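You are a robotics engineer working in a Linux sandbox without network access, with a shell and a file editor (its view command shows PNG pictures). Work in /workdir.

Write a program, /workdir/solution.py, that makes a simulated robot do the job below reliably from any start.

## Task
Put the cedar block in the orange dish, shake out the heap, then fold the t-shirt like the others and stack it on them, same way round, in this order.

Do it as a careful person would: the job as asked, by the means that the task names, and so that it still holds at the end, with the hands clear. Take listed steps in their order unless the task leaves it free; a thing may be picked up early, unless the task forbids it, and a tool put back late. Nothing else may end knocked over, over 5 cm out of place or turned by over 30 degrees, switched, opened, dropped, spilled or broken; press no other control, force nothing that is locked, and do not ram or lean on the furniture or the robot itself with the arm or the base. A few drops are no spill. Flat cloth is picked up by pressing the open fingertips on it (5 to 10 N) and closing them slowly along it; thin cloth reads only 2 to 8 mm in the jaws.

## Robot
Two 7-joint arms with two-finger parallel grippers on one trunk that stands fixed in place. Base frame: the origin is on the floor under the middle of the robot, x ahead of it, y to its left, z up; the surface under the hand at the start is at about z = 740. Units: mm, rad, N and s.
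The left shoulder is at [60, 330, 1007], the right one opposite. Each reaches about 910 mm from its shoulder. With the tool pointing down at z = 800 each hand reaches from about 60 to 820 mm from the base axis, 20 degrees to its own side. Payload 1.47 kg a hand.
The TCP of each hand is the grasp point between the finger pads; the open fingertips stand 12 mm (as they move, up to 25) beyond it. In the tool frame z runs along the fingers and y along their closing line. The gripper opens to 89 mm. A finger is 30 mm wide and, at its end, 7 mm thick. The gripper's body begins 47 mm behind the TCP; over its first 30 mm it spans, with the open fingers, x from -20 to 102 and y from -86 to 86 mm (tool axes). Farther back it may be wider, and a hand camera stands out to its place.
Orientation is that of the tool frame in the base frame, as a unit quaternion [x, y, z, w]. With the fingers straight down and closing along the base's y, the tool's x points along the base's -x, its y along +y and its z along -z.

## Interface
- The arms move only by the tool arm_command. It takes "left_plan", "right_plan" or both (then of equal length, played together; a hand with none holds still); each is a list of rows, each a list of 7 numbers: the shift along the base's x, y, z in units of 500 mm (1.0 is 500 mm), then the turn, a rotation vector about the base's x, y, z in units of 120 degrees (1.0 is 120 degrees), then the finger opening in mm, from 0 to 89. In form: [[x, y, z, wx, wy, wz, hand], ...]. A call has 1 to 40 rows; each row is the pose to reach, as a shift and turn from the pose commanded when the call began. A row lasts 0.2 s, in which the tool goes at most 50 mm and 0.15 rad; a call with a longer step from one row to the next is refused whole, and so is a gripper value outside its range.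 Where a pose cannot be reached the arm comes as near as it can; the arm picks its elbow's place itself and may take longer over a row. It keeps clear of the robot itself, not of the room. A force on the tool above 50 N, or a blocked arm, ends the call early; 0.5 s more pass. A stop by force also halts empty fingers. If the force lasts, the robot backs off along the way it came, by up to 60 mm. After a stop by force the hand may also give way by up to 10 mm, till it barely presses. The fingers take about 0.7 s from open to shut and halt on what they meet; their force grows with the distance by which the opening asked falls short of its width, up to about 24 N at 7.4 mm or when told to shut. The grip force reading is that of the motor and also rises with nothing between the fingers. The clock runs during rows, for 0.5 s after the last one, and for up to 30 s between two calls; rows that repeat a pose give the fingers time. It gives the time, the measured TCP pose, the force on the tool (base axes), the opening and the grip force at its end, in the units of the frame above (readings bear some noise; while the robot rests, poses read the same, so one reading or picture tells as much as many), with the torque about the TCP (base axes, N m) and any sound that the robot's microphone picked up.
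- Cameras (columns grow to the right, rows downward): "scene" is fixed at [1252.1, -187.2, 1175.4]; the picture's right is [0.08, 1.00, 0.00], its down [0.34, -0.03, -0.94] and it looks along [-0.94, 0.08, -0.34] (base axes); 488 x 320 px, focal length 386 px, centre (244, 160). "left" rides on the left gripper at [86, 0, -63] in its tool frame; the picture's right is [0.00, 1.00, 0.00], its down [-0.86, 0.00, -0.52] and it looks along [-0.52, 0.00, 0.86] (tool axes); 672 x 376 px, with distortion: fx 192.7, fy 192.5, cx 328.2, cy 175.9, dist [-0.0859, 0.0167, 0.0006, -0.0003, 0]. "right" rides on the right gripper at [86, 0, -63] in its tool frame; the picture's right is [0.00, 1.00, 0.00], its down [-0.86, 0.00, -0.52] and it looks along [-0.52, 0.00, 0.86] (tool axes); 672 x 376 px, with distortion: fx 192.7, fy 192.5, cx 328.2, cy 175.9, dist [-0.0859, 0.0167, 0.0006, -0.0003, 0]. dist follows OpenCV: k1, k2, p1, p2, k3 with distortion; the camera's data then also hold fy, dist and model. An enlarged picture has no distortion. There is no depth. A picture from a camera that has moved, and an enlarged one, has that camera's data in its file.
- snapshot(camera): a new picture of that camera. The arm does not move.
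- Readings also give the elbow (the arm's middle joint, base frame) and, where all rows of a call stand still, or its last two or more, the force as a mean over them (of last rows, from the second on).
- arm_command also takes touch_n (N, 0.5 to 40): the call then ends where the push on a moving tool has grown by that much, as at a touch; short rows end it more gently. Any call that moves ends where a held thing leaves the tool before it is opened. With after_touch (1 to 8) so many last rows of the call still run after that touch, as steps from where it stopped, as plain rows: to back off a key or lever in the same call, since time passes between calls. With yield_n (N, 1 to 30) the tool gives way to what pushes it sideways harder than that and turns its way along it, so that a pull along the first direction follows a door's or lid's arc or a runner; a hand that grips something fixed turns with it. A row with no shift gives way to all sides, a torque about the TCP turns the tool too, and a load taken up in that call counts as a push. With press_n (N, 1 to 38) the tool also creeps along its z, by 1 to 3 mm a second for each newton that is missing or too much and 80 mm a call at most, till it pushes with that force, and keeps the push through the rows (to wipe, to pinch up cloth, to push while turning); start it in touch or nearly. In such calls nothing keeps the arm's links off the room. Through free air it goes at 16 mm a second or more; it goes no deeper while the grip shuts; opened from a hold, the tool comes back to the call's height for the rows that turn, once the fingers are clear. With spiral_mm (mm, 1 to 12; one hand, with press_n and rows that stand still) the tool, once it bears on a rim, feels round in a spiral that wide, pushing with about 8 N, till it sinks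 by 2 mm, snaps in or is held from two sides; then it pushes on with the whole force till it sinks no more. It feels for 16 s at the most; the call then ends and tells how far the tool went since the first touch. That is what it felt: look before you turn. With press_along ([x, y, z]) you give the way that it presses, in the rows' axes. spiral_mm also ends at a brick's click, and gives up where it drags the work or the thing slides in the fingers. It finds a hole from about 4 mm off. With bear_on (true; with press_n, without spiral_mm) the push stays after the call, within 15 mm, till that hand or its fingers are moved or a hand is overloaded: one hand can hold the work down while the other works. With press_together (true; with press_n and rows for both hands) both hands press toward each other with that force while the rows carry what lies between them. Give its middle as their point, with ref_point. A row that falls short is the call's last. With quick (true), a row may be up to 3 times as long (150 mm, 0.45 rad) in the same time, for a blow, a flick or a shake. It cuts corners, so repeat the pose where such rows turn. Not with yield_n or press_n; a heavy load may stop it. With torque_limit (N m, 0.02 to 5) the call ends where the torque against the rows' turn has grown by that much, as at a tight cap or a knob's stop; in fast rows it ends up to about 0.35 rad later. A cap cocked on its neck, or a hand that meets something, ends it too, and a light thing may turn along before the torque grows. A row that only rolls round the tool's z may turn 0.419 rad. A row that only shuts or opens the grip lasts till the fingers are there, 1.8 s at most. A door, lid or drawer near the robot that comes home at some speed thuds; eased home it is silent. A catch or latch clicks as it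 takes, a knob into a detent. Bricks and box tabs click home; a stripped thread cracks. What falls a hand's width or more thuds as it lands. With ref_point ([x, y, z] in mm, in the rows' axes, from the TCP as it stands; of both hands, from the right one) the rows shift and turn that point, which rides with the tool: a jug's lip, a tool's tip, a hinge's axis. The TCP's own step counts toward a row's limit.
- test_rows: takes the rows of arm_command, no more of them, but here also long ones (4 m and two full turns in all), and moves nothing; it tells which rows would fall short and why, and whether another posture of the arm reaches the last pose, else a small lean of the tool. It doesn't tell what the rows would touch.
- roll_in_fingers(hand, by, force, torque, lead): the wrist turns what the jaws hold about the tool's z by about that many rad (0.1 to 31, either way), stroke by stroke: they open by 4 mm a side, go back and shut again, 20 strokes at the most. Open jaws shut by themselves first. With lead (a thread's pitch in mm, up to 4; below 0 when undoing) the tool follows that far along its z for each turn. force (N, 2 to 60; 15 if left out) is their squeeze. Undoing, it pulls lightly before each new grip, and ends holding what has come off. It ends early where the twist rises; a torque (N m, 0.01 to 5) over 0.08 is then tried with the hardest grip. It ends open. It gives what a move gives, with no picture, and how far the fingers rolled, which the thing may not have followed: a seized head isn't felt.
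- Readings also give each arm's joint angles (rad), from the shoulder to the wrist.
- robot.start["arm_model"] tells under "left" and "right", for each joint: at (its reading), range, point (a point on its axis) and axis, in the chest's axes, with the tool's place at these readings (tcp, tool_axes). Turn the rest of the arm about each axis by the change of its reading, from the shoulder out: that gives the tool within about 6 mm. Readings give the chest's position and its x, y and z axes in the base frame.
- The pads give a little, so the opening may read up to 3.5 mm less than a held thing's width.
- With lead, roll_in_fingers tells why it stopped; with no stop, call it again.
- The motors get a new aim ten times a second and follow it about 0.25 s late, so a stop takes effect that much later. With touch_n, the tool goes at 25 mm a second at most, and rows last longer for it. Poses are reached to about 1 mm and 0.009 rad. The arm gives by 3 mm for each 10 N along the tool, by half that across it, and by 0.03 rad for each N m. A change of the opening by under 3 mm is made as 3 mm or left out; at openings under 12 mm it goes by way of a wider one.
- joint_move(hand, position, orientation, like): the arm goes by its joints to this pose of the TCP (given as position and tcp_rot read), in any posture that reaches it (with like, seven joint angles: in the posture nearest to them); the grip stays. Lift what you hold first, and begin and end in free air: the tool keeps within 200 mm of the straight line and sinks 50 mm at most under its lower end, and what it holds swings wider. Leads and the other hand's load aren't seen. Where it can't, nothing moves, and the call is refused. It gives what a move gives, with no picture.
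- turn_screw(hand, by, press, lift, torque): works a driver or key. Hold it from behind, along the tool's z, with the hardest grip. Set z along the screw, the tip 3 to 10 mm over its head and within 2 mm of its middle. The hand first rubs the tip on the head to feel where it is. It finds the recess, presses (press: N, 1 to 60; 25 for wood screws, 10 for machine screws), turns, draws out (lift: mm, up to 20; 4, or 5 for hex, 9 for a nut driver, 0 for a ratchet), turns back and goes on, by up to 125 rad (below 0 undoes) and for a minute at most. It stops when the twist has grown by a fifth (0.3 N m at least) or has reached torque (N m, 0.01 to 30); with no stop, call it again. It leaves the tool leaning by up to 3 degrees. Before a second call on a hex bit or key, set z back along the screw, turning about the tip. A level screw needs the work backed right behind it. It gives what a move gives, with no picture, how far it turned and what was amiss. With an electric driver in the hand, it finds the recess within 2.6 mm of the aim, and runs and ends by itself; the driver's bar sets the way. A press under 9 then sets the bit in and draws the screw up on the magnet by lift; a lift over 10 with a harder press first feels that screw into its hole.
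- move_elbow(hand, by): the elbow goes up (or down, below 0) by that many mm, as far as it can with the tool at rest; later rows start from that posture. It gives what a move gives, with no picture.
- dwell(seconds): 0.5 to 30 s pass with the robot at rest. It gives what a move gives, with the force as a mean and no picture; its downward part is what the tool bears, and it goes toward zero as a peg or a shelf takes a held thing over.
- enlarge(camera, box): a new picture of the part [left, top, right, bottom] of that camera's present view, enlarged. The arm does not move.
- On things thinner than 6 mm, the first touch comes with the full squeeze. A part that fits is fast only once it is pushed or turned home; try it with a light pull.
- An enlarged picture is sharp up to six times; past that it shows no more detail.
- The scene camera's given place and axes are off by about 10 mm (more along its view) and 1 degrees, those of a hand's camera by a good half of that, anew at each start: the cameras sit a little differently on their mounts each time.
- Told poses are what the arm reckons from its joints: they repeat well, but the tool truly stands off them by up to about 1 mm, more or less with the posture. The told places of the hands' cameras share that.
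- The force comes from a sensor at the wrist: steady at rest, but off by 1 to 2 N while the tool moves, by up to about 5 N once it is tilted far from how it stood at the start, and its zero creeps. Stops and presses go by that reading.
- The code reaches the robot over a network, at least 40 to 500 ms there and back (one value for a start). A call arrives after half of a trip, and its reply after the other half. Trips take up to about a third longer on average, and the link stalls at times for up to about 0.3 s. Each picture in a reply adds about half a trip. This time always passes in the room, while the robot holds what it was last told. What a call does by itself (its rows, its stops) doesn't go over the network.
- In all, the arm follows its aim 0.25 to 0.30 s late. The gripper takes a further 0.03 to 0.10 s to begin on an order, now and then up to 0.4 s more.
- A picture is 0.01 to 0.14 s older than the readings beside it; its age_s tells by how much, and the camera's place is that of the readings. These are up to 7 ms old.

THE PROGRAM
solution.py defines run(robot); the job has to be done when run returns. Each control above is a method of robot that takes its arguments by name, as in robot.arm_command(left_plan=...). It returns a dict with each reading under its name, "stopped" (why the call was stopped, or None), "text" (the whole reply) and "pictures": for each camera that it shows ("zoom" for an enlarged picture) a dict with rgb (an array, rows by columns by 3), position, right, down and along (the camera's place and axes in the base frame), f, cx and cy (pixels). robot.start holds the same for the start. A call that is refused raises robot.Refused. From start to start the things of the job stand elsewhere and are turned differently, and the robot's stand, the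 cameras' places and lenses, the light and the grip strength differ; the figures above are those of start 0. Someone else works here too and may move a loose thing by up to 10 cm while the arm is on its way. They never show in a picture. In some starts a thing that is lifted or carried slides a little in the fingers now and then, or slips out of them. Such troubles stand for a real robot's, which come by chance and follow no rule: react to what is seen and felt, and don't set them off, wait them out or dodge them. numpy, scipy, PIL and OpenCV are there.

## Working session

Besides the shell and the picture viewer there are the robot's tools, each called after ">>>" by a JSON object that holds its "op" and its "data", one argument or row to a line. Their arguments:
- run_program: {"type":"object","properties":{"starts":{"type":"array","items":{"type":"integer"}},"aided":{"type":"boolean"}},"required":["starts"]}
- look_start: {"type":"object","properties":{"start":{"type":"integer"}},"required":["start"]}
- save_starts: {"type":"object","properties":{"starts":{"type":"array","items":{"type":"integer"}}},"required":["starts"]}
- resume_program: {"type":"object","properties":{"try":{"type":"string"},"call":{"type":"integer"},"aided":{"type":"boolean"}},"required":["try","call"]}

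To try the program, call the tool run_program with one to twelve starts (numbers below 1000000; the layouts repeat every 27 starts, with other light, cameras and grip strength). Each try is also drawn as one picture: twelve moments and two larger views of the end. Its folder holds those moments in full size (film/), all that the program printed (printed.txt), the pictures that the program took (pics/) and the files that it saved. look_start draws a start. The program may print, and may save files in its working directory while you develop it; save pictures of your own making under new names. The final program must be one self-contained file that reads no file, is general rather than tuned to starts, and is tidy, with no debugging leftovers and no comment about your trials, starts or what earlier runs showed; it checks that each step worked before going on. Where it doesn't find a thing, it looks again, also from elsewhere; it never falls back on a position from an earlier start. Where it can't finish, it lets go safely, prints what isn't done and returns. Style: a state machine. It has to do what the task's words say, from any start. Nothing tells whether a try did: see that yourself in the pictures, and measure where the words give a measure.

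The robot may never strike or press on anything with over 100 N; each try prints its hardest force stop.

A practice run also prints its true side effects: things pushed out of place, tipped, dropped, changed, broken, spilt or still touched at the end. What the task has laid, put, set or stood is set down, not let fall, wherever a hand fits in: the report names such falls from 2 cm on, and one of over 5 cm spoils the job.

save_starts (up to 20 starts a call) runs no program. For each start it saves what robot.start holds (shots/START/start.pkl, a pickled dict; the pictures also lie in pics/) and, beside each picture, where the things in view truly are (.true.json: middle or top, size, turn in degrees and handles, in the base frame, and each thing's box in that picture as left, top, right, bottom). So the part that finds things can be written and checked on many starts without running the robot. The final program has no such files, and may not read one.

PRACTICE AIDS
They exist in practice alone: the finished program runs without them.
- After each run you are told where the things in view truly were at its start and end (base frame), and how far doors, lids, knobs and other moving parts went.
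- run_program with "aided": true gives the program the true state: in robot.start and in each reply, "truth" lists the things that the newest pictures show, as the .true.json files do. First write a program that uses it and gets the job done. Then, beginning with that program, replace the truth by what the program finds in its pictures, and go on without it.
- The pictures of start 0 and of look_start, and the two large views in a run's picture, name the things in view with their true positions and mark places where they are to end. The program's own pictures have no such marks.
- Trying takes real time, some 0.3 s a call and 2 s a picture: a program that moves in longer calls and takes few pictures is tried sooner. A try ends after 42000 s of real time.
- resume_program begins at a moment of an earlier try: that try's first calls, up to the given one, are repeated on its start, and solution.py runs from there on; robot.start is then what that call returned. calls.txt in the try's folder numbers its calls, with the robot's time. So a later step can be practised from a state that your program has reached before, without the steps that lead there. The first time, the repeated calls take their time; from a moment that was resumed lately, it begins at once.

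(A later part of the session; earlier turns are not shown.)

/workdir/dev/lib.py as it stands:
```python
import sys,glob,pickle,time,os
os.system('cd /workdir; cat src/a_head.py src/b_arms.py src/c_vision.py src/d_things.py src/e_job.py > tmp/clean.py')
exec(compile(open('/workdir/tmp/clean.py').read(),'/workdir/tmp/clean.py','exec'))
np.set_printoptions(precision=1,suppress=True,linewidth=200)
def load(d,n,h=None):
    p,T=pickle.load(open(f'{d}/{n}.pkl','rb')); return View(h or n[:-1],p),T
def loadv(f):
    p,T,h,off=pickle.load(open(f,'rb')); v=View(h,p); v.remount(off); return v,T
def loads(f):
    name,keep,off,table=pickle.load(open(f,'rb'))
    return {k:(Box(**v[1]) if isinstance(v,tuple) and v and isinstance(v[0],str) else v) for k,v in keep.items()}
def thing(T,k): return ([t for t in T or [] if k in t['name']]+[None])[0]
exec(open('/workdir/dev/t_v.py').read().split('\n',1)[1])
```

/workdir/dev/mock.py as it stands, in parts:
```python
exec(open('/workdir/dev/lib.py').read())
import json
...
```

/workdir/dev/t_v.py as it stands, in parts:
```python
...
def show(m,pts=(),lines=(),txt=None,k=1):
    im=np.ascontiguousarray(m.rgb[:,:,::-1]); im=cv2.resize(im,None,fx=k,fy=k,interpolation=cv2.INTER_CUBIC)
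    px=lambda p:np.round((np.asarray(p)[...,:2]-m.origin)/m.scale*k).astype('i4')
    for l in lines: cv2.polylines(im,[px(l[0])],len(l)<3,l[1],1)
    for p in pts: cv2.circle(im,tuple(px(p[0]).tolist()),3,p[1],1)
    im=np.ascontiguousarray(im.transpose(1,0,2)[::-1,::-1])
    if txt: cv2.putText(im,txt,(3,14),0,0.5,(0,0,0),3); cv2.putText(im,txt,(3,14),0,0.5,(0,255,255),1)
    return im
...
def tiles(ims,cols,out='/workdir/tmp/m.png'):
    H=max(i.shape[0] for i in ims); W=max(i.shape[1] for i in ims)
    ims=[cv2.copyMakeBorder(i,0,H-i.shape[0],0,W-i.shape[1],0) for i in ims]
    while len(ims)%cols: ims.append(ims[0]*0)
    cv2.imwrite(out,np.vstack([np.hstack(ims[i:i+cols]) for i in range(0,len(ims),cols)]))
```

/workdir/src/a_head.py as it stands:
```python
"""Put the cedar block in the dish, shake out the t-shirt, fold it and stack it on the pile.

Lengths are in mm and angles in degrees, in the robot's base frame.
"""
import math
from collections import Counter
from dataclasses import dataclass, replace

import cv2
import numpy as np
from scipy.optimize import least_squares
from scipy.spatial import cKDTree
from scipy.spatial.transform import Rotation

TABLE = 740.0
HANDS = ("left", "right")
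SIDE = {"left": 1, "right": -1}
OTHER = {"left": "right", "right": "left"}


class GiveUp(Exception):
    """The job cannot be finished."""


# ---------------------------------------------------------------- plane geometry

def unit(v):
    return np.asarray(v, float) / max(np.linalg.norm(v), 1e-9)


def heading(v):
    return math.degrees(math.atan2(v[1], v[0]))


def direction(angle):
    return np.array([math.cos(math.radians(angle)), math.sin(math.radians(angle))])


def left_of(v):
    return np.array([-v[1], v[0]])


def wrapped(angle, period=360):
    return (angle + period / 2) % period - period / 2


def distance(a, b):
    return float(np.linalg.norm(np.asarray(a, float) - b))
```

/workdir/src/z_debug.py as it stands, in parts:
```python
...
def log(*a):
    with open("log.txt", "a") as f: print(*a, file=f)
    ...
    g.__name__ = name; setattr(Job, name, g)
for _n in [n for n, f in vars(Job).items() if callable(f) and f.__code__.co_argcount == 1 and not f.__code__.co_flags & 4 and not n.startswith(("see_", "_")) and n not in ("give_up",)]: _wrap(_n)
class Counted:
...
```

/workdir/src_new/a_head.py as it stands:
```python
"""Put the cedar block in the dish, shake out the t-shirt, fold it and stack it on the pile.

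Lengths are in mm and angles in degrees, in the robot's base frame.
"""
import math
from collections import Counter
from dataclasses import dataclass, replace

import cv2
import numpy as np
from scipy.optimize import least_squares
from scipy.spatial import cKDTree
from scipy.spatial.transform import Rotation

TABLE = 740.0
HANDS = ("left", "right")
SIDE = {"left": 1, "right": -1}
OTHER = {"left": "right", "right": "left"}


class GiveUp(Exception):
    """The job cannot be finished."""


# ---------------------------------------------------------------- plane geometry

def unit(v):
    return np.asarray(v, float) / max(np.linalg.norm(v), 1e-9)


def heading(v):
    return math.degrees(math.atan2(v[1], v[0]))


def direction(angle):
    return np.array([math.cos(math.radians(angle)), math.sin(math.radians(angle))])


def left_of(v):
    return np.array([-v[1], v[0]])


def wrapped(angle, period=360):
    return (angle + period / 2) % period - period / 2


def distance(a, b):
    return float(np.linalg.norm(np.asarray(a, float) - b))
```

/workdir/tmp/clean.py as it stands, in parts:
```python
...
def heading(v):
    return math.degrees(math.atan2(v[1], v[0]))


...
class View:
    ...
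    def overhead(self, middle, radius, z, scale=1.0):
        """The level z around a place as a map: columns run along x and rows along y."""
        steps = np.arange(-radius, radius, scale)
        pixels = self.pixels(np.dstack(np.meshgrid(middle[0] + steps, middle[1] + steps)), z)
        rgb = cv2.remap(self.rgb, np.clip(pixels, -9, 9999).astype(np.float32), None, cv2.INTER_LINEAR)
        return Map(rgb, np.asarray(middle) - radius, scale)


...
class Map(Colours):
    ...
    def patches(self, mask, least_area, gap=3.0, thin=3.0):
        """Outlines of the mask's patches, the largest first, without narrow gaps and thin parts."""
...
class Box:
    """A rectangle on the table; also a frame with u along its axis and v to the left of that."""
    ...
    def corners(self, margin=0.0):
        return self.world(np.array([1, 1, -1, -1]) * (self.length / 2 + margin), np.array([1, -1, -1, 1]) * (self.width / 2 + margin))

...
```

>>> {"op": "run_program", "data": {
  "starts": [27,30,31,36,38,40,41,42,47,49,51,53],
  "aided": true
}}

```text
start 27: the program crashed; ended at 77 s after 49 calls; force stops 0; side effects: daisy tee is still touched; picture: runs/017_start27/film.png
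truly, at the start (base frame, mm): cedar block middle [355.0, -492.0, 796.0], turned 170.0 degrees; orange dish top [574.0, -469.0, 743.0], turned -89.0 degrees; pink daisy t-shirt middle [627.0, 205.0, 772.0], its own corners (two of the hem, then the upper outer ends) [[632.0, 125.0, 741.0], [623.0, 198.0, 741.0], [725.0, 255.0, 741.0], [551.0, 149.0, 741.0]], the middle of its top edge [648.0, 289.0, 745.0], 21% lying open; folded teal t-shirt middle [354.0, -491.0, 776.0], turned -98.0 degrees; folded yellow t-shirt middle [352.0, -493.0, 755.0], turned -101.0 degrees; shirt tray middle [351.0, -487.0, 744.0], turned -100.0 degrees
truly, at the end (base frame, mm): cedar block middle [573.0, -471.0, 754.0], turned 91.0 degrees; orange dish top [574.0, -469.0, 743.0], turned -89.0 degrees; pink daisy t-shirt middle [629.0, 207.0, 769.0], its own corners (two of the hem, then the upper outer ends) [[631.0, 125.0, 741.0], [626.0, 199.0, 741.0], [731.0, 264.0, 741.0], [539.0, 152.0, 740.0]], the middle of its top edge [649.0, 291.0, 745.0], 22% lying open
Traceback (most recent call last):
  File "solution.py", line 1098, in run
    _run0(Counted(robot))
    ~~~~~^^^^^^^^^^^^^^^^
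  File "solution.py", line 1040, in run
    job.run(job.survey)
    ~~~~~~~^^^^^^^^^^^^
  File "solution.py", line 760, in run
    state = state()
  File "solution.py", line 1077, in g
    return f(self)
  File "solution.py", line 875, in shake_out
    y = self.lane((x - 40, x + 140, 250), (x, x + 430, 170))
TypeError: _wrap.<locals>.g() takes 1 positional argument but 3 were given

start 30: the program crashed; ended at 88 s after 49 calls; force stops 0; side effects: daisy tee is still touched; picture: runs/017_start30/film.png
truly, at the start (base frame, mm): cedar block middle [334.0, -359.0, 796.0], turned 180.0 degrees; orange dish top [564.0, -398.0, 743.0], turned -105.0 degrees; pink daisy t-shirt middle [531.0, 282.0, 772.0], its own corners (two of the hem, then the upper outer ends) [[540.0, 203.0, 741.0], [527.0, 275.0, 741.0], [626.0, 338.0, 741.0], [457.0, 223.0, 741.0]], the middle of its top edge [548.0, 367.0, 745.0], 20% lying open; folded teal t-shirt middle [333.0, -358.0, 776.0], turned -89.0 degrees; folded yellow t-shirt middle [332.0, -355.0, 755.0], turned -91.0 degrees; shirt tray middle [330.0, -355.0, 744.0], turned -90.0 degrees; orange dish middle [564.0, -398.0, 748.0], turned -105.0 degrees
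truly, at the end (base frame, mm): cedar block middle [567.0, -399.0, 754.0], turned -105.0 degrees; orange dish top [564.0, -398.0, 743.0], turned -105.0 degrees; pink daisy t-shirt middle [533.0, 285.0, 769.0], its own corners (two of the hem, then the upper outer ends) [[539.0, 203.0, 741.0], [530.0, 276.0, 741.0], [633.0, 348.0, 741.0], [446.0, 225.0, 740.0]], the middle of its top edge [548.0, 370.0, 745.0], 22% lying open
Traceback (most recent call last):
  File "solution.py", line 1098, in run
    _run0(Counted(robot))
    ~~~~~^^^^^^^^^^^^^^^^
  File "solution.py", line 1040, in run
    job.run(job.survey)
    ~~~~~~~^^^^^^^^^^^^
  File "solution.py", line 760, in run
    state = state()
  File "solution.py", line 1077, in g
    return f(self)
  File "solution.py", line 875, in shake_out
    y = self.lane((x - 40, x + 140, 250), (x, x + 430, 170))
TypeError: _wrap.<locals>.g() takes 1 positional argument but 3 were given

start 31: the program crashed; ended at 94 s after 57 calls; force stops 0; side effects: daisy tee is still touched; picture: runs/017_start31/film.png
truly, at the start (base frame, mm): cedar block middle [500.0, -335.0, 796.0], turned 178.0 degrees; orange dish top [710.0, -321.0, 743.0], turned -90.0 degrees; pink daisy t-shirt middle [784.0, 302.0, 772.0], its own corners (two of the hem, then the upper outer ends) [[807.0, 226.0, 741.0], [782.0, 295.0, 741.0], [869.0, 374.0, 741.0], [722.0, 231.0, 741.0]], the middle of its top edge [787.0, 389.0, 745.0], 20% lying open; folded teal t-shirt middle [499.0, -334.0, 776.0], turned -91.0 degrees; folded yellow t-shirt middle [497.0, -332.0, 755.0], turned -94.0 degrees; shirt tray middle [496.0, -331.0, 744.0], turned -92.0 degrees; orange dish middle [710.0, -321.0, 748.0], turned -90.0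 degrees
truly, at the end (base frame, mm): cedar block middle [710.0, -322.0, 754.0], turned -90.0 degrees; orange dish top [710.0, -321.0, 743.0], turned -90.0 degrees; pink daisy t-shirt middle [716.0, 249.0, 763.0], its own corners (two of the hem, then the upper outer ends) [[811.0, 222.0, 742.0], [758.0, 268.0, 742.0], [788.0, 371.0, 741.0], [621.0, 157.0, 740.0]], the middle of its top edge [695.0, 332.0, 745.0], 27% lying open
Traceback (most recent call last):
  File "solution.py", line 1098, in run
    _run0(Counted(robot))
    ~~~~~^^^^^^^^^^^^^^^^
  File "solution.py", line 1040, in run
    job.run(job.survey)
    ~~~~~~~^^^^^^^^^^^^
  File "solution.py", line 760, in run
    state = state()
  File "solution.py", line 1077, in g
    return f(self)
  File "solution.py", line 875, in shake_out
    y = self.lane((x - 40, x + 140, 250), (x, x + 430, 170))
TypeError: _wrap.<locals>.g() takes 1 positional argument but 3 were given

start 36: the program crashed; ended at 101 s after 57 calls; force stops 0; side effects: daisy tee is still touched; picture: runs/017_start36/film.png
truly, at the start (base frame, mm): cedar block middle [505.0, -380.0, 796.0], turned -168.0 degrees; orange dish top [723.0, -398.0, 743.0], turned -89.0 degrees; pink daisy t-shirt middle [809.0, 280.0, 772.0], its own corners (two of the hem, then the upper outer ends) [[840.0, 207.0, 741.0], [808.0, 272.0, 741.0], [886.0, 359.0, 741.0], [755.0, 202.0, 741.0]], the middle of its top edge [803.0, 366.0, 745.0], 20% lying open; folded teal t-shirt middle [504.0, -380.0, 776.0], turned -77.0 degrees; folded yellow t-shirt middle [503.0, -370.0, 755.0], turned -80.0 degrees; shirt tray middle [500.0, -377.0, 744.0], turned -78.0 degrees
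truly, at the end (base frame, mm): cedar block middle [724.0, -397.0, 754.0], turned 91.0 degrees; orange dish top [723.0, -398.0, 743.0], turned -89.0 degrees; pink daisy t-shirt middle [766.0, 239.0, 764.0], its own corners (two of the hem, then the upper outer ends) [[843.0, 205.0, 742.0], [795.0, 257.0, 742.0], [830.0, 372.0, 743.0], [654.0, 118.0, 743.0]], the middle of its top edge [729.0, 321.0, 745.0], 28% lying open
Traceback (most recent call last):
  File "solution.py", line 1098, in run
    _run0(Counted(robot))
    ~~~~~^^^^^^^^^^^^^^^^
  File "solution.py", line 1040, in run
    job.run(job.survey)
    ~~~~~~~^^^^^^^^^^^^
  File "solution.py", line 760, in run
    state = state()
  File "solution.py", line 1077, in g
    return f(self)
  File "solution.py", line 875, in shake_out
    y = self.lane((x - 40, x + 140, 250), (x, x + 430, 170))
TypeError: _wrap.<locals>.g() takes 1 positional argument but 3 were given

start 38: the program crashed; ended at 104 s after 57 calls; force stops 0; side effects: daisy tee is still touched; picture: runs/017_start38/film.png
truly, at the start (base frame, mm): cedar block middle [451.0, -280.0, 796.0], turned 171.0 degrees; orange dish top [669.0, -304.0, 743.0], turned -91.0 degrees; pink daisy t-shirt middle [741.0, 353.0, 772.0], its own corners (two of the hem, then the upper outer ends) [[727.0, 275.0, 741.0], [736.0, 347.0, 741.0], [848.0, 379.0, 741.0], [653.0, 317.0, 741.0]], the middle of its top edge [782.0, 429.0, 745.0], 21% lying open; folded teal t-shirt middle [450.0, -278.0, 776.0], turned -97.0 degrees; folded yellow t-shirt middle [448.0, -281.0, 755.0], turned -100.0 degrees; shirt tray middle [448.0, -275.0, 744.0], turned -99.0 degrees; orange dish middle [669.0, -304.0, 748.0], turned -91.0 degrees
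truly, at the end (base frame, mm): cedar block middle [668.0, -306.0, 754.0], turned -90.0 degrees; orange dish top [669.0, -304.0, 743.0], turned -91.0 degrees; pink daisy t-shirt middle [684.0, 314.0, 765.0], its own corners (two of the hem, then the upper outer ends) [[737.0, 260.0, 742.0], [703.0, 320.0, 741.0], [778.0, 413.0, 750.0], [552.0, 228.0, 741.0]], the middle of its top edge [677.0, 404.0, 746.0], 27% lying open
Traceback (most recent call last):
  File "solution.py", line 1098, in run
    _run0(Counted(robot))
    ~~~~~^^^^^^^^^^^^^^^^
  File "solution.py", line 1040, in run
    job.run(job.survey)
    ~~~~~~~^^^^^^^^^^^^
  File "solution.py", line 760, in run
    state = state()
  File "solution.py", line 1077, in g
    return f(self)
  File "solution.py", line 875, in shake_out
    y = self.lane((x - 40, x + 140, 250), (x, x + 430, 170))
TypeError: _wrap.<locals>.g() takes 1 positional argument but 3 were given

start 40: the program crashed; ended at 77 s after 49 calls; force stops 0; side effects: daisy tee is still touched; picture: runs/017_start40/film.png
truly, at the start (base frame, mm): cedar block middle [363.0, -434.0, 796.0], turned -175.0 degrees; orange dish top [567.0, -404.0, 743.0], turned -87.0 degrees; pink daisy t-shirt middle [567.0, 263.0, 772.0], its own corners (two of the hem, then the upper outer ends) [[588.0, 186.0, 741.0], [565.0, 255.0, 741.0], [653.0, 332.0, 741.0], [504.0, 193.0, 741.0]], the middle of its top edge [572.0, 349.0, 745.0], 20% lying open; folded teal t-shirt middle [362.0, -433.0, 776.0], turned -83.0 degrees; folded yellow t-shirt middle [362.0, -426.0, 755.0], turned -86.0 degrees; shirt tray middle [359.0, -431.0, 744.0], turned -85.0 degrees; orange dish middle [567.0, -404.0, 748.0], turned -87.0 degrees
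truly, at the end (base frame, mm): cedar block middle [568.0, -403.0, 754.0], turned 92.0 degrees; orange dish top [567.0, -404.0, 743.0], turned -87.0 degrees; pink daisy t-shirt middle [570.0, 265.0, 769.0], its own corners (two of the hem, then the upper outer ends) [[587.0, 186.0, 741.0], [569.0, 257.0, 741.0], [658.0, 340.0, 741.0], [492.0, 194.0, 740.0]], the middle of its top edge [572.0, 351.0, 745.0], 21% lying open
Traceback (most recent call last):
  File "solution.py", line 1098, in run
    _run0(Counted(robot))
    ~~~~~^^^^^^^^^^^^^^^^
  File "solution.py", line 1040, in run
    job.run(job.survey)
    ~~~~~~~^^^^^^^^^^^^
  File "solution.py", line 760, in run
    state = state()
  File "solution.py", line 1077, in g
    return f(self)
  File "solution.py", line 875, in shake_out
    y = self.lane((x - 40, x + 140, 250), (x, x + 430, 170))
TypeError: _wrap.<locals>.g() takes 1 positional argument but 3 were given

start 41: the program crashed; ended at 93 s after 60 calls; force stops 0; side effects: daisy tee is still touched; picture: runs/017_start41/film.png
truly, at the start (base frame, mm): cedar block middle [501.0, -235.0, 796.0], turned -171.0 degrees; orange dish top [718.0, -229.0, 743.0], turned -88.0 degrees; pink daisy t-shirt middle [790.0, 447.0, 772.0], its own corners (two of the hem, then the upper outer ends) [[801.0, 368.0, 741.0], [787.0, 440.0, 741.0], [884.0, 504.0, 741.0], [717.0, 386.0, 741.0]], the middle of its top edge [805.0, 532.0, 745.0], 20% lying open; folded teal t-shirt middle [500.0, -234.0, 776.0], turned -80.0 degrees; folded yellow t-shirt middle [499.0, -224.0, 755.0], turned -83.0 degrees; shirt tray middle [497.0, -231.0, 744.0], turned -81.0 degrees; orange dish middle [718.0, -229.0, 748.0], turned -88.0 degrees
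truly, at the end (base frame, mm): cedar block middle [718.0, -232.0, 754.0], turned -88.0 degrees; orange dish top [718.0, -229.0, 743.0], turned -88.0 degrees; pink daisy t-shirt middle [683.0, 349.0, 761.0], its own corners (two of the hem, then the upper outer ends) [[806.0, 357.0, 742.0], [740.0, 385.0, 745.0], [723.0, 485.0, 741.0], [556.0, 230.0, 742.0]], the middle of its top edge [642.0, 425.0, 745.0], 31% lying open
Traceback (most recent call last):
  File "solution.py", line 1098, in run
    _run0(Counted(robot))
    ~~~~~^^^^^^^^^^^^^^^^
  File "solution.py", line 1040, in run
    job.run(job.survey)
    ~~~~~~~^^^^^^^^^^^^
  File "solution.py", line 760, in run
    state = state()
  File "solution.py", line 1077, in g
    return f(self)
  File "solution.py", line 875, in shake_out
    y = self.lane((x - 40, x + 140, 250), (x, x + 430, 170))
TypeError: _wrap.<locals>.g() takes 1 positional argument but 3 were given

start 42: the program crashed; ended at 93 s after 56 calls; force stops 0; side effects: daisy tee is still touched; picture: runs/017_start42/film.png
truly, at the start (base frame, mm): cedar block middle [400.0, -684.0, 796.0], turned -174.0 degrees; orange dish top [609.0, -653.0, 743.0], turned -93.0 degrees; pink daisy t-shirt middle [679.0, 7.0, 772.0], its own corners (two of the hem, then the upper outer ends) [[680.0, -72.0, 741.0], [675.0, 0.0, 741.0], [779.0, 52.0, 741.0], [600.0, -45.0, 741.0]], the middle of its top edge [705.0, 90.0, 745.0], 20% lying open; folded teal t-shirt middle [399.0, -683.0, 776.0], turned -83.0 degrees; folded yellow t-shirt middle [399.0, -676.0, 755.0], turned -86.0 degrees; shirt tray middle [395.0, -681.0, 744.0], turned -84.0 degrees
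truly, at the end (base frame, mm): cedar block middle [609.0, -656.0, 754.0], turned 87.0 degrees; orange dish top [609.0, -653.0, 743.0], turned -93.0 degrees; pink daisy t-shirt middle [680.0, 8.0, 769.0], its own corners (two of the hem, then the upper outer ends) [[679.0, -72.0, 741.0], [677.0, 1.0, 741.0], [790.0, 63.0, 740.0], [589.0, -41.0, 740.0]], the middle of its top edge [705.0, 90.0, 745.0], 22% lying open
Traceback (most recent call last):
  File "solution.py", line 1098, in run
    _run0(Counted(robot))
    ~~~~~^^^^^^^^^^^^^^^^
  File "solution.py", line 1040, in run
    job.run(job.survey)
    ~~~~~~~^^^^^^^^^^^^
  File "solution.py", line 760, in run
    state = state()
  File "solution.py", line 1077, in g
    return f(self)
  File "solution.py", line 875, in shake_out
    y = self.lane((x - 40, x + 140, 250), (x, x + 430, 170))
TypeError: _wrap.<locals>.g() takes 1 positional argument but 3 were given

start 47: the program crashed; ended at 100 s after 57 calls; force stops 0; side effects: daisy tee is still touched; picture: runs/017_start47/film.png
truly, at the start (base frame, mm): cedar block middle [471.0, -371.0, 796.0], turned -179.0 degrees; orange dish top [665.0, -330.0, 743.0], turned -90.0 degrees; pink daisy t-shirt middle [637.0, 335.0, 772.0], its own corners (two of the hem, then the upper outer ends) [[641.0, 256.0, 741.0], [633.0, 328.0, 741.0], [735.0, 384.0, 741.0], [560.0, 280.0, 741.0]], the middle of its top edge [659.0, 419.0, 745.0], 21% lying open; folded teal t-shirt middle [470.0, -370.0, 776.0], turned -87.0 degrees; folded yellow t-shirt middle [469.0, -365.0, 755.0], turned -90.0 degrees; shirt tray middle [467.0, -367.0, 744.0], turned -89.0 degrees
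truly, at the end (base frame, mm): cedar block middle [663.0, -334.0, 754.0], turned 90.0 degrees; orange dish top [665.0, -330.0, 743.0], turned -90.0 degrees; pink daisy t-shirt middle [634.0, 331.0, 768.0], its own corners (two of the hem, then the upper outer ends) [[641.0, 255.0, 741.0], [633.0, 327.0, 741.0], [740.0, 393.0, 740.0], [523.0, 263.0, 745.0]], the middle of its top edge [651.0, 420.0, 745.0], 24% lying open
Traceback (most recent call last):
  File "solution.py", line 1098, in run
    _run0(Counted(robot))
    ~~~~~^^^^^^^^^^^^^^^^
  File "solution.py", line 1040, in run
    job.run(job.survey)
    ~~~~~~~^^^^^^^^^^^^
  File "solution.py", line 760, in run
    state = state()
  File "solution.py", line 1077, in g
    return f(self)
  File "solution.py", line 875, in shake_out
    y = self.lane((x - 40, x + 140, 250), (x, x + 430, 170))
TypeError: _wrap.<locals>.g() takes 1 positional argument but 3 were given

start 49: the program ran to its end; ended at 98 s after 66 calls; force stops 0; side effects: none; picture: runs/017_start49/film.png
truly, at the start (base frame, mm): cedar block middle [336.0, -17.0, 796.0], turned 179.0 degrees; orange dish top [554.0, 0.0, 743.0], turned -81.0 degrees; pink daisy t-shirt middle [617.0, 714.0, 772.0], its own corners (two of the hem, then the upper outer ends) [[618.0, 635.0, 741.0], [613.0, 708.0, 741.0], [718.0, 758.0, 741.0], [537.0, 663.0, 741.0]], the middle of its top edge [644.0, 797.0, 745.0], 21% lying open; folded teal t-shirt middle [335.0, -16.0, 776.0], turned -90.0 degrees; folded yellow t-shirt middle [333.0, -13.0, 755.0], turned -92.0 degrees; shirt tray middle [332.0, -13.0, 744.0], turned -91.0 degrees; orange dish middle [554.0, 0.0, 748.0], turned -81.0 degrees
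truly, at the end (base frame, mm): cedar block middle [556.0, 7.0, 754.0], turned 100.0 degrees; orange dish top [554.0, 0.0, 743.0], turned -81.0 degrees; pink daisy t-shirt middle [617.0, 714.0, 772.0], its own corners (two of the hem, then the upper outer ends) [[618.0, 635.0, 741.0], [613.0, 708.0, 741.0], [718.0, 758.0, 741.0], [537.0, 663.0, 741.0]], the middle of its top edge [644.0, 797.0, 745.0], 21% lying open; folded teal t-shirt middle [335.0, -16.0, 776.0], turned -90.0 degrees; folded yellow t-shirt middle [333.0, -13.0, 755.0], turned -92.0 degrees; shirt tray middle [332.0, -13.0, 744.0], turned -91.0 degrees; orange dish middle [554.0, 0.0, 748.0], turned -81.0 degrees
Not done: shaking out the heap, folding the t-shirt, stacking the t-shirt (the shirt was not found)

start 51: the program crashed; ended at 92 s after 56 calls; force stops 0; side effects: daisy tee is still touched; picture: runs/017_start51/film.png
truly, at the start (base frame, mm): cedar block middle [442.0, -739.0, 796.0], turned 176.0 degrees; orange dish top [664.0, -684.0, 743.0], turned -83.0 degrees; pink daisy t-shirt middle [713.0, -45.0, 772.0], its own corners (two of the hem, then the upper outer ends) [[705.0, -123.0, 741.0], [709.0, -51.0, 741.0], [818.0, -11.0, 741.0], [629.0, -87.0, 741.0]], the middle of its top edge [749.0, 35.0, 745.0], 21% lying open; folded teal t-shirt middle [441.0, -738.0, 776.0], turned -93.0 degrees; folded yellow t-shirt middle [439.0, -737.0, 755.0], turned -95.0 degrees; shirt tray middle [438.0, -734.0, 744.0], turned -94.0 degrees
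truly, at the end (base frame, mm): cedar block middle [664.0, -687.0, 754.0], turned 97.0 degrees; orange dish top [664.0, -684.0, 743.0], turned -83.0 degrees; pink daisy t-shirt middle [684.0, -34.0, 764.0], its own corners (two of the hem, then the upper outer ends) [[707.0, -124.0, 741.0], [708.0, -47.0, 742.0], [742.0, 47.0, 754.0], [616.0, -115.0, 741.0]], the middle of its top edge [693.0, 65.0, 741.0], 22% lying open
Traceback (most recent call last):
  File "solution.py", line 1098, in run
    _run0(Counted(robot))
    ~~~~~^^^^^^^^^^^^^^^^
  File "solution.py", line 1040, in run
    job.run(job.survey)
    ~~~~~~~^^^^^^^^^^^^
  File "solution.py", line 760, in run
    state = state()
  File "solution.py", line 1077, in g
    return f(self)
  File "solution.py", line 875, in shake_out
    y = self.lane((x - 40, x + 140, 250), (x, x + 430, 170))
TypeError: _wrap.<locals>.g() takes 1 positional argument but 3 were given

start 53: the program crashed; ended at 101 s after 57 calls; force stops 0; side effects: daisy tee is still touched; picture: runs/017_start53/film.png
truly, at the start (base frame, mm): cedar block middle [501.0, -239.0, 796.0], turned -170.0 degrees; orange dish top [722.0, -259.0, 743.0], turned -96.0 degrees; pink daisy t-shirt middle [757.0, 393.0, 772.0], its own corners (two of the hem, then the upper outer ends) [[755.0, 314.0, 741.0], [753.0, 387.0, 741.0], [859.0, 435.0, 741.0], [676.0, 345.0, 741.0]], the middle of its top edge [786.0, 475.0, 745.0], 21% lying open; folded teal t-shirt middle [499.0, -238.0, 776.0], turned -79.0 degrees; folded yellow t-shirt middle [499.0, -229.0, 755.0], turned -81.0 degrees; shirt tray middle [496.0, -236.0, 744.0], turned -80.0 degrees; orange dish middle [722.0, -259.0, 748.0], turned -96.0 degrees
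truly, at the end (base frame, mm): cedar block middle [721.0, -260.0, 754.0], turned -96.0 degrees; orange dish top [722.0, -259.0, 743.0], turned -96.0 degrees; pink daisy t-shirt middle [662.0, 321.0, 763.0], its own corners (two of the hem, then the upper outer ends) [[760.0, 303.0, 742.0], [704.0, 346.0, 742.0], [719.0, 447.0, 741.0], [548.0, 221.0, 740.0]], the middle of its top edge [637.0, 402.0, 745.0], 28% lying open
Traceback (most recent call last):
  File "solution.py", line 1098, in run
    _run0(Counted(robot))
    ~~~~~^^^^^^^^^^^^^^^^
  File "solution.py", line 1040, in run
    job.run(job.survey)
    ~~~~~~~^^^^^^^^^^^^
  File "solution.py", line 760, in run
    state = state()
  File "solution.py", line 1077, in g
    return f(self)
  File "solution.py", line 875, in shake_out
    y = self.lane((x - 40, x + 140, 250), (x, x + 430, 170))
TypeError: _wrap.<locals>.g() takes 1 positional argument but 3 were given
```

```bash
cd /workdir; sed -i 's/f.__code__.co_argcount == 1 and/f.__code__.co_argcount == 1 and not f.__code__.co_flags \& 4 and/' src/z_debug.py; for s in 27 30 31 36 38 40 41 42 47 49 51 53; do echo "--- $s"; grep -E "^==" runs/017_start$s/log.txt | cut -c4-40 | tr '\n' ';'; echo; tail -2 runs/017_start$s/log.txt | head -1 | cut -c1-200; done; sed -n '/take_heap/,$p' runs/017_start49/log.txt | cut -c1-170; ls runs/017_start49
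```

```text
--- 27
survey t=0.0 R0 calls=0;find_block t=34.2 R107 calls=25;move_block t=39.0 R120 calls=29;find_block t=54.8 R170 calls=36;take_heap t=61.4 R190 calls=42;shake_out t=76.7 R477 calls=49;
  t=76.7 R477 l[728,269,743,133,0,0,0] w3.2 F[-1, -1, 8] r[540,154,745,-98,1,0,0] w2.3 F[1, -1, 7] 
--- 30
survey t=0.0 R0 calls=0;find_block t=38.2 R121 calls=25;move_block t=43.4 R135 calls=29;find_block t=59.5 R187 calls=36;take_heap t=66.8 R212 calls=42;shake_out t=87.7 R685 calls=49;
  t=87.7 R685 l[628,352,743,137,0,0,0] w3.1 F[-1, -1, 7] r[445,225,744,-93,0,1,0] w3.1 F[0, -2, 8] 
--- 31
survey t=0.0 R0 calls=0;find_block t=32.4 R103 calls=25;move_block t=36.3 R113 calls=29;find_block t=51.2 R163 calls=36;take_heap t=58.0 R182 calls=42;take_heap t=77.1 R553 calls=51;shake_out t=93.7 R869 calls=57;
  t=93.7 R869 l[776,370,742,186,4,0,0] w2.5 F[0, -1, 7] r[616,167,749,-78,-4,22,0] w2.0 F[1, 0, 7] 
--- 36
survey t=0.0 R0 calls=0;find_block t=37.3 R107 calls=25;move_block t=42.1 R121 calls=29;find_block t=58.8 R187 calls=36;take_heap t=66.5 R214 calls=42;take_heap t=87.2 R584 calls=51;shake_out t=100.9 R738 calls=57;
  t=100.9 R738 l[830,371,746,192,16,3,0] w2.4 F[-1, -2, 6] r[677,112,746,-192,20,-3,0] w2.4 F[0, 2, 8] 
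--- 38
survey t=0.0 R0 calls=0;find_block t=36.9 R101 calls=25;move_block t=42.2 R115 calls=29;find_block t=58.2 R179 calls=36;take_heap t=65.2 R204 calls=42;take_heap t=84.5 R558 calls=51;shake_out t=103.5 R860 calls=57;
  t=103.5 R860 l[772,415,742,166,4,-1,0] w6.7 F[0, -1, 7] r[558,240,746,-110,5,13,0] w2.4 F[1, -1, 7] 
--- 40
survey t=0.0 R0 calls=0;find_block t=35.8 R103 calls=25;move_block t=40.0 R115 calls=29;find_block t=55.6 R169 calls=36;take_heap t=62.8 R194 calls=42;shake_out t=77.0 R428 calls=49;
  t=77.0 R428 l[658,341,743,143,0,0,0] w2.9 F[0, -1, 7] r[492,195,744,-87,1,0,0] w2.3 F[1, 0, 7] 
--- 41
survey t=0.0 R0 calls=0;find_block t=33.4 R105 calls=25;move_block t=37.4 R116 calls=29;find_block t=52.5 R167 calls=36;take_heap t=59.2 R187 calls=42;take_heap t=76.8 R534 calls=51;shake_out t=92.7 R740 calls=60;
  t=92.7 R740 l[715,479,742,206,0,0,0] w3.5 F[0, -2, 7] r[556,239,745,-93,1,16,0] w3.2 F[2, 1, 7] 
--- 42
survey t=0.0 R0 calls=0;find_block t=36.3 R104 calls=25;move_block t=42.0 R119 calls=29;find_block t=48.2 R136 calls=32;move_block t=52.4 R151 calls=36;find_block t=69.5 R223 calls=43;take_heap t=78.0 R254 calls=49;shake_out t=93.0 R467 calls=56;
  t=93.0 R467 l[794,57,747,129,16,-18,0] w2.0 F[-1, 0, 7] r[587,-40,744,-99,1,0,0] w2.8 F[1, 0, 7] 
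--- 47
survey t=0.0 R0 calls=0;find_block t=36.8 R107 calls=25;move_block t=41.5 R118 calls=29;find_block t=57.6 R186 calls=36;take_heap t=65.5 R213 calls=42;take_heap t=82.9 R537 calls=51;shake_out t=100.0 R875 calls=57;
  t=100.0 R875 l[735,396,743,135,0,0,0] w6.6 F[-1, -1, 7] r[524,269,745,-98,2,16,0] w2.3 F[1, -1, 7] 
--- 49
survey t=0.0 R0 calls=0;find_block t=32.0 R93 calls=25;move_block t=43.0 R124 calls=31;find_block t=61.8 R196 calls=39;take_heap t=71.4 R229 calls=46;
  t=97.7 R321 r[434,-90,1014,-30,-12,7,89] w88.8 F[0, 0, 0] 
--- 51
survey t=0.0 R0 calls=0;find_block t=37.0 R112 calls=25;move_block t=41.3 R124 calls=29;find_block t=56.9 R177 calls=36;take_heap t=63.8 R198 calls=42;take_heap t=79.6 R593 calls=50;shake_out t=92.1 R841 calls=56;
  t=92.1 R841 l[710,54,746,141,2,-2,0] w3.6 F[-1, -1, 7] r[638,-127,744,-213,0,0,0] w3.6 F[0, 2, 7] 
--- 53
survey t=0.0 R0 calls=0;find_block t=33.5 R106 calls=25;move_block t=38.2 R118 calls=29;find_block t=53.5 R169 calls=36;take_heap t=60.6 R190 calls=42;take_heap t=78.7 R555 calls=51;shake_out t=100.9 R1011 calls=57;
  t=100.9 R1011 l[708,443,743,194,0,-1,0] w7.6 F[0, -2, 6] r[547,234,745,-84,-1,14,0] w2.8 F[1, -1, 7] 
== take_heap t=71.4 R229 calls=46
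  t=74.4 R238 l[499,331,1153,180,14,0,89] w88.8 F[0, 0, 0] r[496,-329,1153,-180,14,0,89] w88.8 F[0, 0, 0] 
  view v22_take_heap left {'own_corners': [[618.0, 635.0, 741.0], [613.0, 708.0, 741.0], [718.0, 758.0, 741.0], [537.0, 663.0, 741.0]], 'neck': [644.0, 797.0, 745.0], 'li
  view v23_take_heap right {'own_corners': [[618.0, 635.0, 741.0], [613.0, 708.0, 741.0], [718.0, 758.0, 741.0], [537.0, 663.0, 741.0]], 'neck': [644.0, 797.0, 745.0], 'l
  t=77.7 R251 l[330,267,1115,270,0,14,89] w88.8 F[0, 0, 0] r[331,-268,1114,-270,0,-14,89] w88.8 F[0, 1, 0] 
  view v24_take_heap left {'own_corners': [[618.0, 635.0, 741.0], [613.0, 708.0, 741.0], [718.0, 758.0, 741.0], [537.0, 663.0, 741.0]], 'neck': [644.0, 797.0, 745.0], 'li
  view v25_take_heap right {'own_corners': [[618.0, 635.0, 741.0], [613.0, 708.0, 741.0], [718.0, 758.0, 741.0], [537.0, 663.0, 741.0]], 'neck': [644.0, 797.0, 745.0], 'l
  t=80.0 R262 l[427,567,1113,213,12,8,89] w88.8 F[0, 0, 0] r[427,-567,1114,-213,11,-8,89] w88.8 F[0, 0, 0] 
  view v26_take_heap left {'own_corners': [[618.0, 635.0, 741.0], [613.0, 708.0, 741.0], [718.0, 758.0, 741.0], [537.0, 663.0, 741.0]], 'neck': [644.0, 797.0, 745.0], 'li
  view v27_take_heap right {'own_corners': [[618.0, 635.0, 741.0], [613.0, 708.0, 741.0], [718.0, 758.0, 741.0], [537.0, 663.0, 741.0]], 'neck': [644.0, 797.0, 745.0], 'l
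  t=82.1 R271 r[301,-539,1131,-200,0,0,89] w88.8 F[0, 0, 0] 
  t=84.3 R278 l[465,90,1154,150,12,-7,89] w88.8 F[0, 0, 0] 
  view v28_take_heap left {'own_corners': [[618.0, 635.0, 741.0], [613.0, 708.0, 741.0], [718.0, 758.0, 741.0], [537.0, 663.0, 741.0]], 'neck': [644.0, 797.0, 745.0], 'li
  t=86.9 R286 l[435,92,1013,30,-13,-7,89] w88.8 F[0, 0, 0] 
  view v29_take_heap left {'own_corners': [[618.0, 635.0, 741.0], [613.0, 708.0, 741.0], [718.0, 758.0, 741.0], [537.0, 663.0, 741.0]], 'neck': [644.0, 797.0, 745.0], 'li
  t=90.4 R298 l[315,489,1117,181,-2,-1,89] w88.8 F[0, 0, 0] 
  t=91.4 R302 l[300,541,1130,200,0,0,89] w88.8 F[0, 0, 0] 
  t=94.4 R310 r[466,-92,1153,-150,12,7,89] w88.8 F[0, 0, 0] 
  view v30_take_heap right {'own_corners': [[618.0, 635.0, 741.0], [613.0, 708.0, 741.0], [718.0, 758.0, 741.0], [537.0, 663.0, 741.0]], 'neck': [644.0, 797.0, 745.0], 'l
  t=97.7 R321 r[434,-90,1014,-30,-12,7,89] w88.8 F[0, 0, 0] 
  view v31_take_heap right {'own_corners': [[618.0, 635.0, 741.0], [613.0, 708.0, 741.0], [718.0, 758.0, 741.0], [537.0, 663.0, 741.0]], 'neck': [644.0, 797.0, 745.0], 'l
calls.txt
film
film.png
log.txt
pics
printed.txt
s01_survey.state
s13_find_block.state
s16_move_block.state
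s17_find_block.state
s21_take_heap.state
solution.py
v12_survey.pkl
v14_find_block.pkl
v15_find_block.pkl
v18_find_block.pkl
v19_find_block.pkl
v20_find_block.pkl
v22_take_heap.pkl
v23_take_heap.pkl
v24_take_heap.pkl
v25_take_heap.pkl
v26_take_heap.pkl
v27_take_heap.pkl
v28_take_heap.pkl
v29_take_heap.pkl
v30_take_heap.pkl
v31_take_heap.pkl
```

```bash
cd /workdir && sed -n '/take_heap/,$p' runs/017_start36/log.txt | cut -c1-200; grep -h -E "reach|ound" runs/017_start*/log.txt | cut -c1-260 | head -20
```

```text
== take_heap t=66.5 R214 calls=42
  t=68.9 R220 r[300,-540,1130,-200,0,0,89] w88.9 F[0, 0, 0] 
  t=72.1 R230 l[711,279,1111,180,16,0,89] w88.9 F[-1, 0, 0] 
  view v22_take_heap left {'own_corners': [[840.0, 207.0, 741.0], [808.0, 272.0, 741.0], [886.0, 359.0, 741.0], [755.0, 202.0, 741.0]], 'neck': [803.0, 366.0, 745.0], 'lies_open': 0.2, 'top_z': 851.0}
  t=74.8 R239 l[742,200,900,104,4,-1,40] w39.5 F[0, 0, 1] 
  t=77.0 R246 l[743,199,784,104,0,0,40] w39.5 F[0, 0, 0] 
  t=78.4 R283 l[742,200,745,104,0,0,40] w39.5 F[0, 0, 4] 
  t=81.7 R428 l[744,200,745,104,0,0,0] w2.4 F[1, 1, 7] 
  t=83.5 R488 l[658,136,743,104,0,0,0] w2.4 F[1, 1, 6] 
  t=87.2 R584 l[631,116,782,104,-1,0,22] w21.7 F[0, 0, 0] 
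== take_heap t=87.2 R584 calls=51
  t=89.7 R591 l[722,285,1109,180,19,0,89] w88.5 F[0, 0, 0] 
  view v24_take_heap left {'own_corners': [[843.0, 205.0, 742.0], [794.0, 253.0, 741.0], [832.0, 364.0, 741.0], [656.0, 130.0, 741.0]], 'neck': [736.0, 327.0, 746.0], 'lies_open': 0.28, 'top_z': 827.0
  t=93.4 R602 l[829,373,900,191,20,3,40] w39.9 F[-1, -1, 0] r[675,109,900,-191,23,-1,40] w39.9 F[0, 1, 1] 
  t=95.5 R609 l[830,373,789,191,16,3,40] w39.9 F[0, 0, 0] r[677,109,788,-191,20,-4,40] w39.9 F[0, 1, 0] 
  t=97.7 R646 l[830,373,745,191,16,3,40] w39.9 F[-1, 0, 3] r[676,109,746,-191,20,-4,40] w39.9 F[0, 0, 1] 
  t=100.9 R738 l[830,371,746,192,16,3,0] w2.4 F[-1, -2, 6] r[677,112,746,-192,20,-3,0] w2.4 F[0, 2, 8] 
== shake_out t=100.9 R738 calls=57
```

```bash
cd /workdir && for s in 27 30 31 36 38 40 41 42 47 49 51 53; do echo $s $(stat -c %y runs/017_start$s/s01_survey.state runs/017_start$s/log.txt runs/017_start$s/film.png | cut -c12-19); done; cat > dev/t49.py <<'EOF'
exec(open('/workdir/dev/lib.py').read())
d='runs/017_start49'
name,keep,off,table=pickle.load(open(d+'/s21_take_heap.state','rb')); print(table,off)
ims=[]
for n in (22,26,24,28):
    v,T=loadv(glob.glob(f'{d}/v{n}_*.pkl')[0]); m=v.overhead(np.array([550,200]),800,760,4.0)
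    ims.append(show(m,lines=[(Box(**table).corners(),(0,255,0))]+[(p,(0,0,255)) for p in m.patches(m.shirt,600,12,12)]))
tiles(ims,4)
EOF
python3 dev/t49.py
```

```text
27 21:59:04 22:07:01 00:00:00
30 21:59:02 22:10:27 00:00:00
31 21:59:02 22:13:32 00:00:00
36 21:59:50 22:12:08 00:00:00
38 21:59:56 22:14:16 00:00:00
40 21:59:56 22:07:04 00:00:00
41 21:59:04 22:11:23 00:00:00
42 21:59:56 22:07:43 00:00:00
47 21:59:56 22:14:31 00:00:00
49 21:59:56 22:05:20 00:00:00
51 21:59:03 22:13:05 00:00:00
53 21:59:04 22:15:55 00:00:00
{'middle': array([573.7,  39.1]), 'axis': array([-0.,  1.]), 'length': np.float64(932.8202305040139), 'width': np.float64(812.8270232190984)} {'left': array([ -1. ,   3.6, -17.3,  -0. ,   0.6,   0.8]), 'right': array([  1.1,  -0.7, -14.2,  -0.3,   0. ,   0.2])}
```

View /workdir/tmp/m.png

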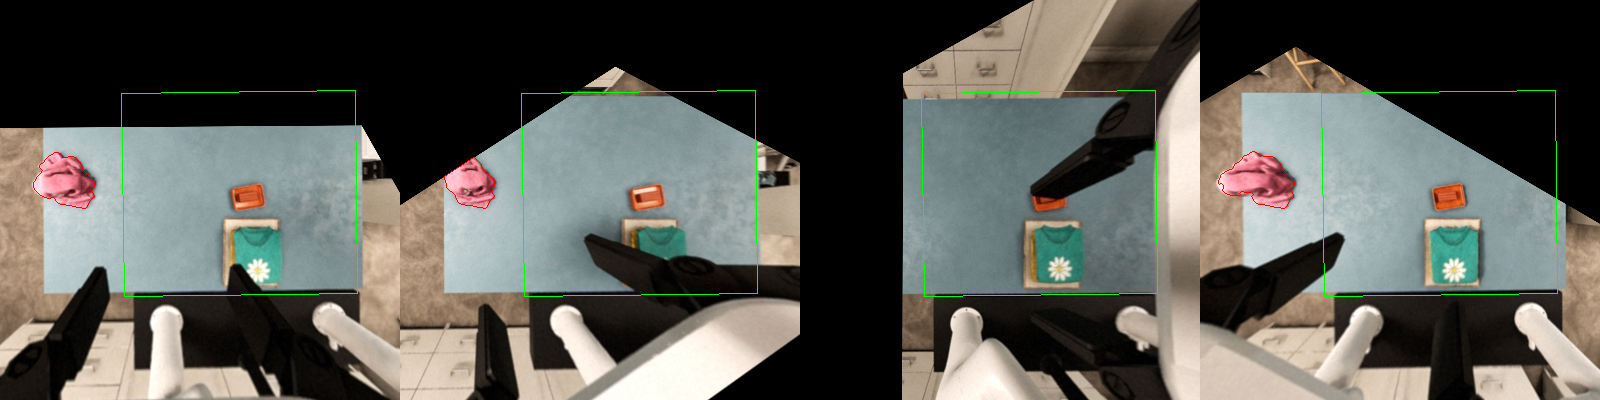

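```bash
cd /workdir && ls runs/017_start49/pics | head -8; cat runs/017_start49/pics/$(ls runs/017_start49/pics | grep json | sed -n 5p); cat > dev/t49.py <<'EOF'
exec(open('/workdir/dev/lib.py').read())
d='runs/017_start49'
for n in (22,26,24,28,23):
    v,T=loadv(glob.glob(f'{d}/v{n}_*.pkl')[0]); m=v.overhead(np.array([550,200]),800,740,4.0)
    out=[]
    for y in (-400,-200,200,400,500,600,700,800):
        c=((np.array([400,y])-m.origin)/4).astype(int); p=np.median(m.rgb[c[1]-3:c[1]+3,c[0]-3:c[0]+3].reshape(-1,3),axis=0); l=np.log(p+8)
        out.append(f'{p.astype(int).tolist()}({l[0]-l[1]:.2f},{l[2]-l[1]:.2f})')
    print(n,*out)
for s in (27,30,31,36,38,40,41,42,47,49,51,53):
    name,keep,off,table=pickle.load(open(glob.glob(f'runs/017_start{s}/s*_take_heap.state')[0],'rb')); print(s,table['middle'],round(table['length']),round(table['width']),round(heading(table['axis']),1),off['left'],off['right'])
EOF
python3 dev/t49.py
```

```text
000_left.json
000_left.png
000_right.json
000_right.png
000_scene.json
000_scene.png
006_zoom.json
006_zoom.png
{"position": [559.6, -329.2, 1260.2], "right": [0.0035, -1.0, 0.0018], "down": [-0.9565, -0.0028, 0.2917], "along": [-0.2917, -0.0027, -0.9565], "f": 175.4, "cx": 329.3, "cy": 175.6, "age_s": 0.03}22 [138, 150, 150](-0.08,0.00) [123, 139, 139](-0.12,0.00) [143, 164, 166](-0.13,0.01) [159, 177, 179](-0.10,0.01) [168, 187, 189](-0.10,0.01) [181, 198, 199](-0.08,0.01) [191, 205, 205](-0.07,0.00) [198, 212, 213](-0.07,0.00)
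26 [162, 174, 173](-0.07,-0.01) [137, 153, 153](-0.10,0.00) [23, 19, 15](0.12,-0.16) [148, 167, 170](-0.11,0.01) [166, 184, 185](-0.10,0.00) [173, 191, 192](-0.09,0.01) [186, 199, 200](-0.06,0.00) [193, 206, 205](-0.07,-0.00)
24 [113, 126, 125](-0.10,-0.01) [103, 116, 117](-0.11,0.01) [107, 124, 126](-0.14,0.02) [122, 141, 142](-0.14,0.01) [129, 147, 148](-0.12,0.01) [67, 76, 77](-0.11,0.01) [0, 0, 0](0.00,0.00) [0, 0, 0](0.00,0.00)
28 [150, 164, 163](-0.08,-0.00) [141, 160, 162](-0.12,0.01) [150, 169, 170](-0.11,0.01) [179, 194, 193](-0.08,-0.00) [31, 34, 33](-0.07,-0.04) [190, 204, 205](-0.07,0.00) [198, 211, 211](-0.06,0.00) [204, 216, 216](-0.06,0.00)
23 [95, 108, 108](-0.12,0.00) [89, 103, 103](-0.13,0.00) [121, 133, 133](-0.09,-0.00) [137, 146, 143](-0.06,-0.02) [136, 146, 144](-0.07,-0.02) [142, 152, 152](-0.07,-0.00) [146, 156, 154](-0.06,-0.01) [0, 0, 0](0.00,0.00)
27 [ 572.5 -328.9] 1294 795 89.9 [ 2.8 -3.9 -6.4  0.5  0.8 -0. ] [ 0.1 -9.   6.9 -0.2  0.8 -0.4]
30 [ 577.9 -230.6] 1298 800 90.3 [-0.8 -1.8  0.3  0.6  0.4  0.5] [-3.5 -2.5  6.4  0.   0.7  1.2]
31 [ 725.5 -180.3] 1302 801 89.9 [-3.1 -4.7  3.  -0.4 -0.1 -0.1] [ -0.6   1.1 -11.3  -0.2  -0.5   0. ]
36 [ 725.7 -230.3] 1301 799 89.9 [ 2.  -0.8 -7.1 -0.1  0.2 -0.1] [-6.6  6.6 -7.4 -0.2  0.2 -0. ]
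38 [ 674.6 -131.6] 1301 799 89.9 [ 0.8 -2.8  4.2 -0.  -0.4  0.4] [ 5.4 -7.2  6.7 -0.2  0.2  0.1]
40 [ 572.9 -233.1] 1291 795 90.1 [ -7.3   1.9 -16.3  -0.3  -0.3   0.2] [-0.2 -0.6 -0.  -0.5  0.  -0.1]
41 [723.4 -82.2] 1298 796 89.9 [ 2.4  1.2  2.8 -0.   0.5 -0. ] [-2.4  2.2 -7.4 -0.1  0.  -0.4]
42 [ 623.3 -480.2] 1298 799 90.0 [-0.8 -2.  -7.3  1.1  0.3  0.2] [ 2.7 -1.9  0.1  0.1  0.7 -0.5]
47 [ 671.8 -183.1] 1297 795 89.7 [ 4.4 -0.6 -7.   0.4  0.1 -0. ] [ 6.7 -3.2  0.8 -0.2 -0.3 -0.1]
49 [573.7  39.1] 933 813 90.7 [ -1.    3.6 -17.3  -0.    0.6   0.8] [  1.1  -0.7 -14.2  -0.3   0.    0.2]
51 [ 672.  -528.8] 1294 794 90.1 [-9.4  1.9 -1.7 -0.6  0.6  0.8] [-1.2 -0.6 -0.2  0.3  0.  -0.2]
53 [723.7 -80.8] 1298 797 89.9 [-3.8 -4.  -7.4 -0.4 -0.2 -0. ] [ 1.1 -1.9 -5.8 -0.2 -0.3  0.5]
```

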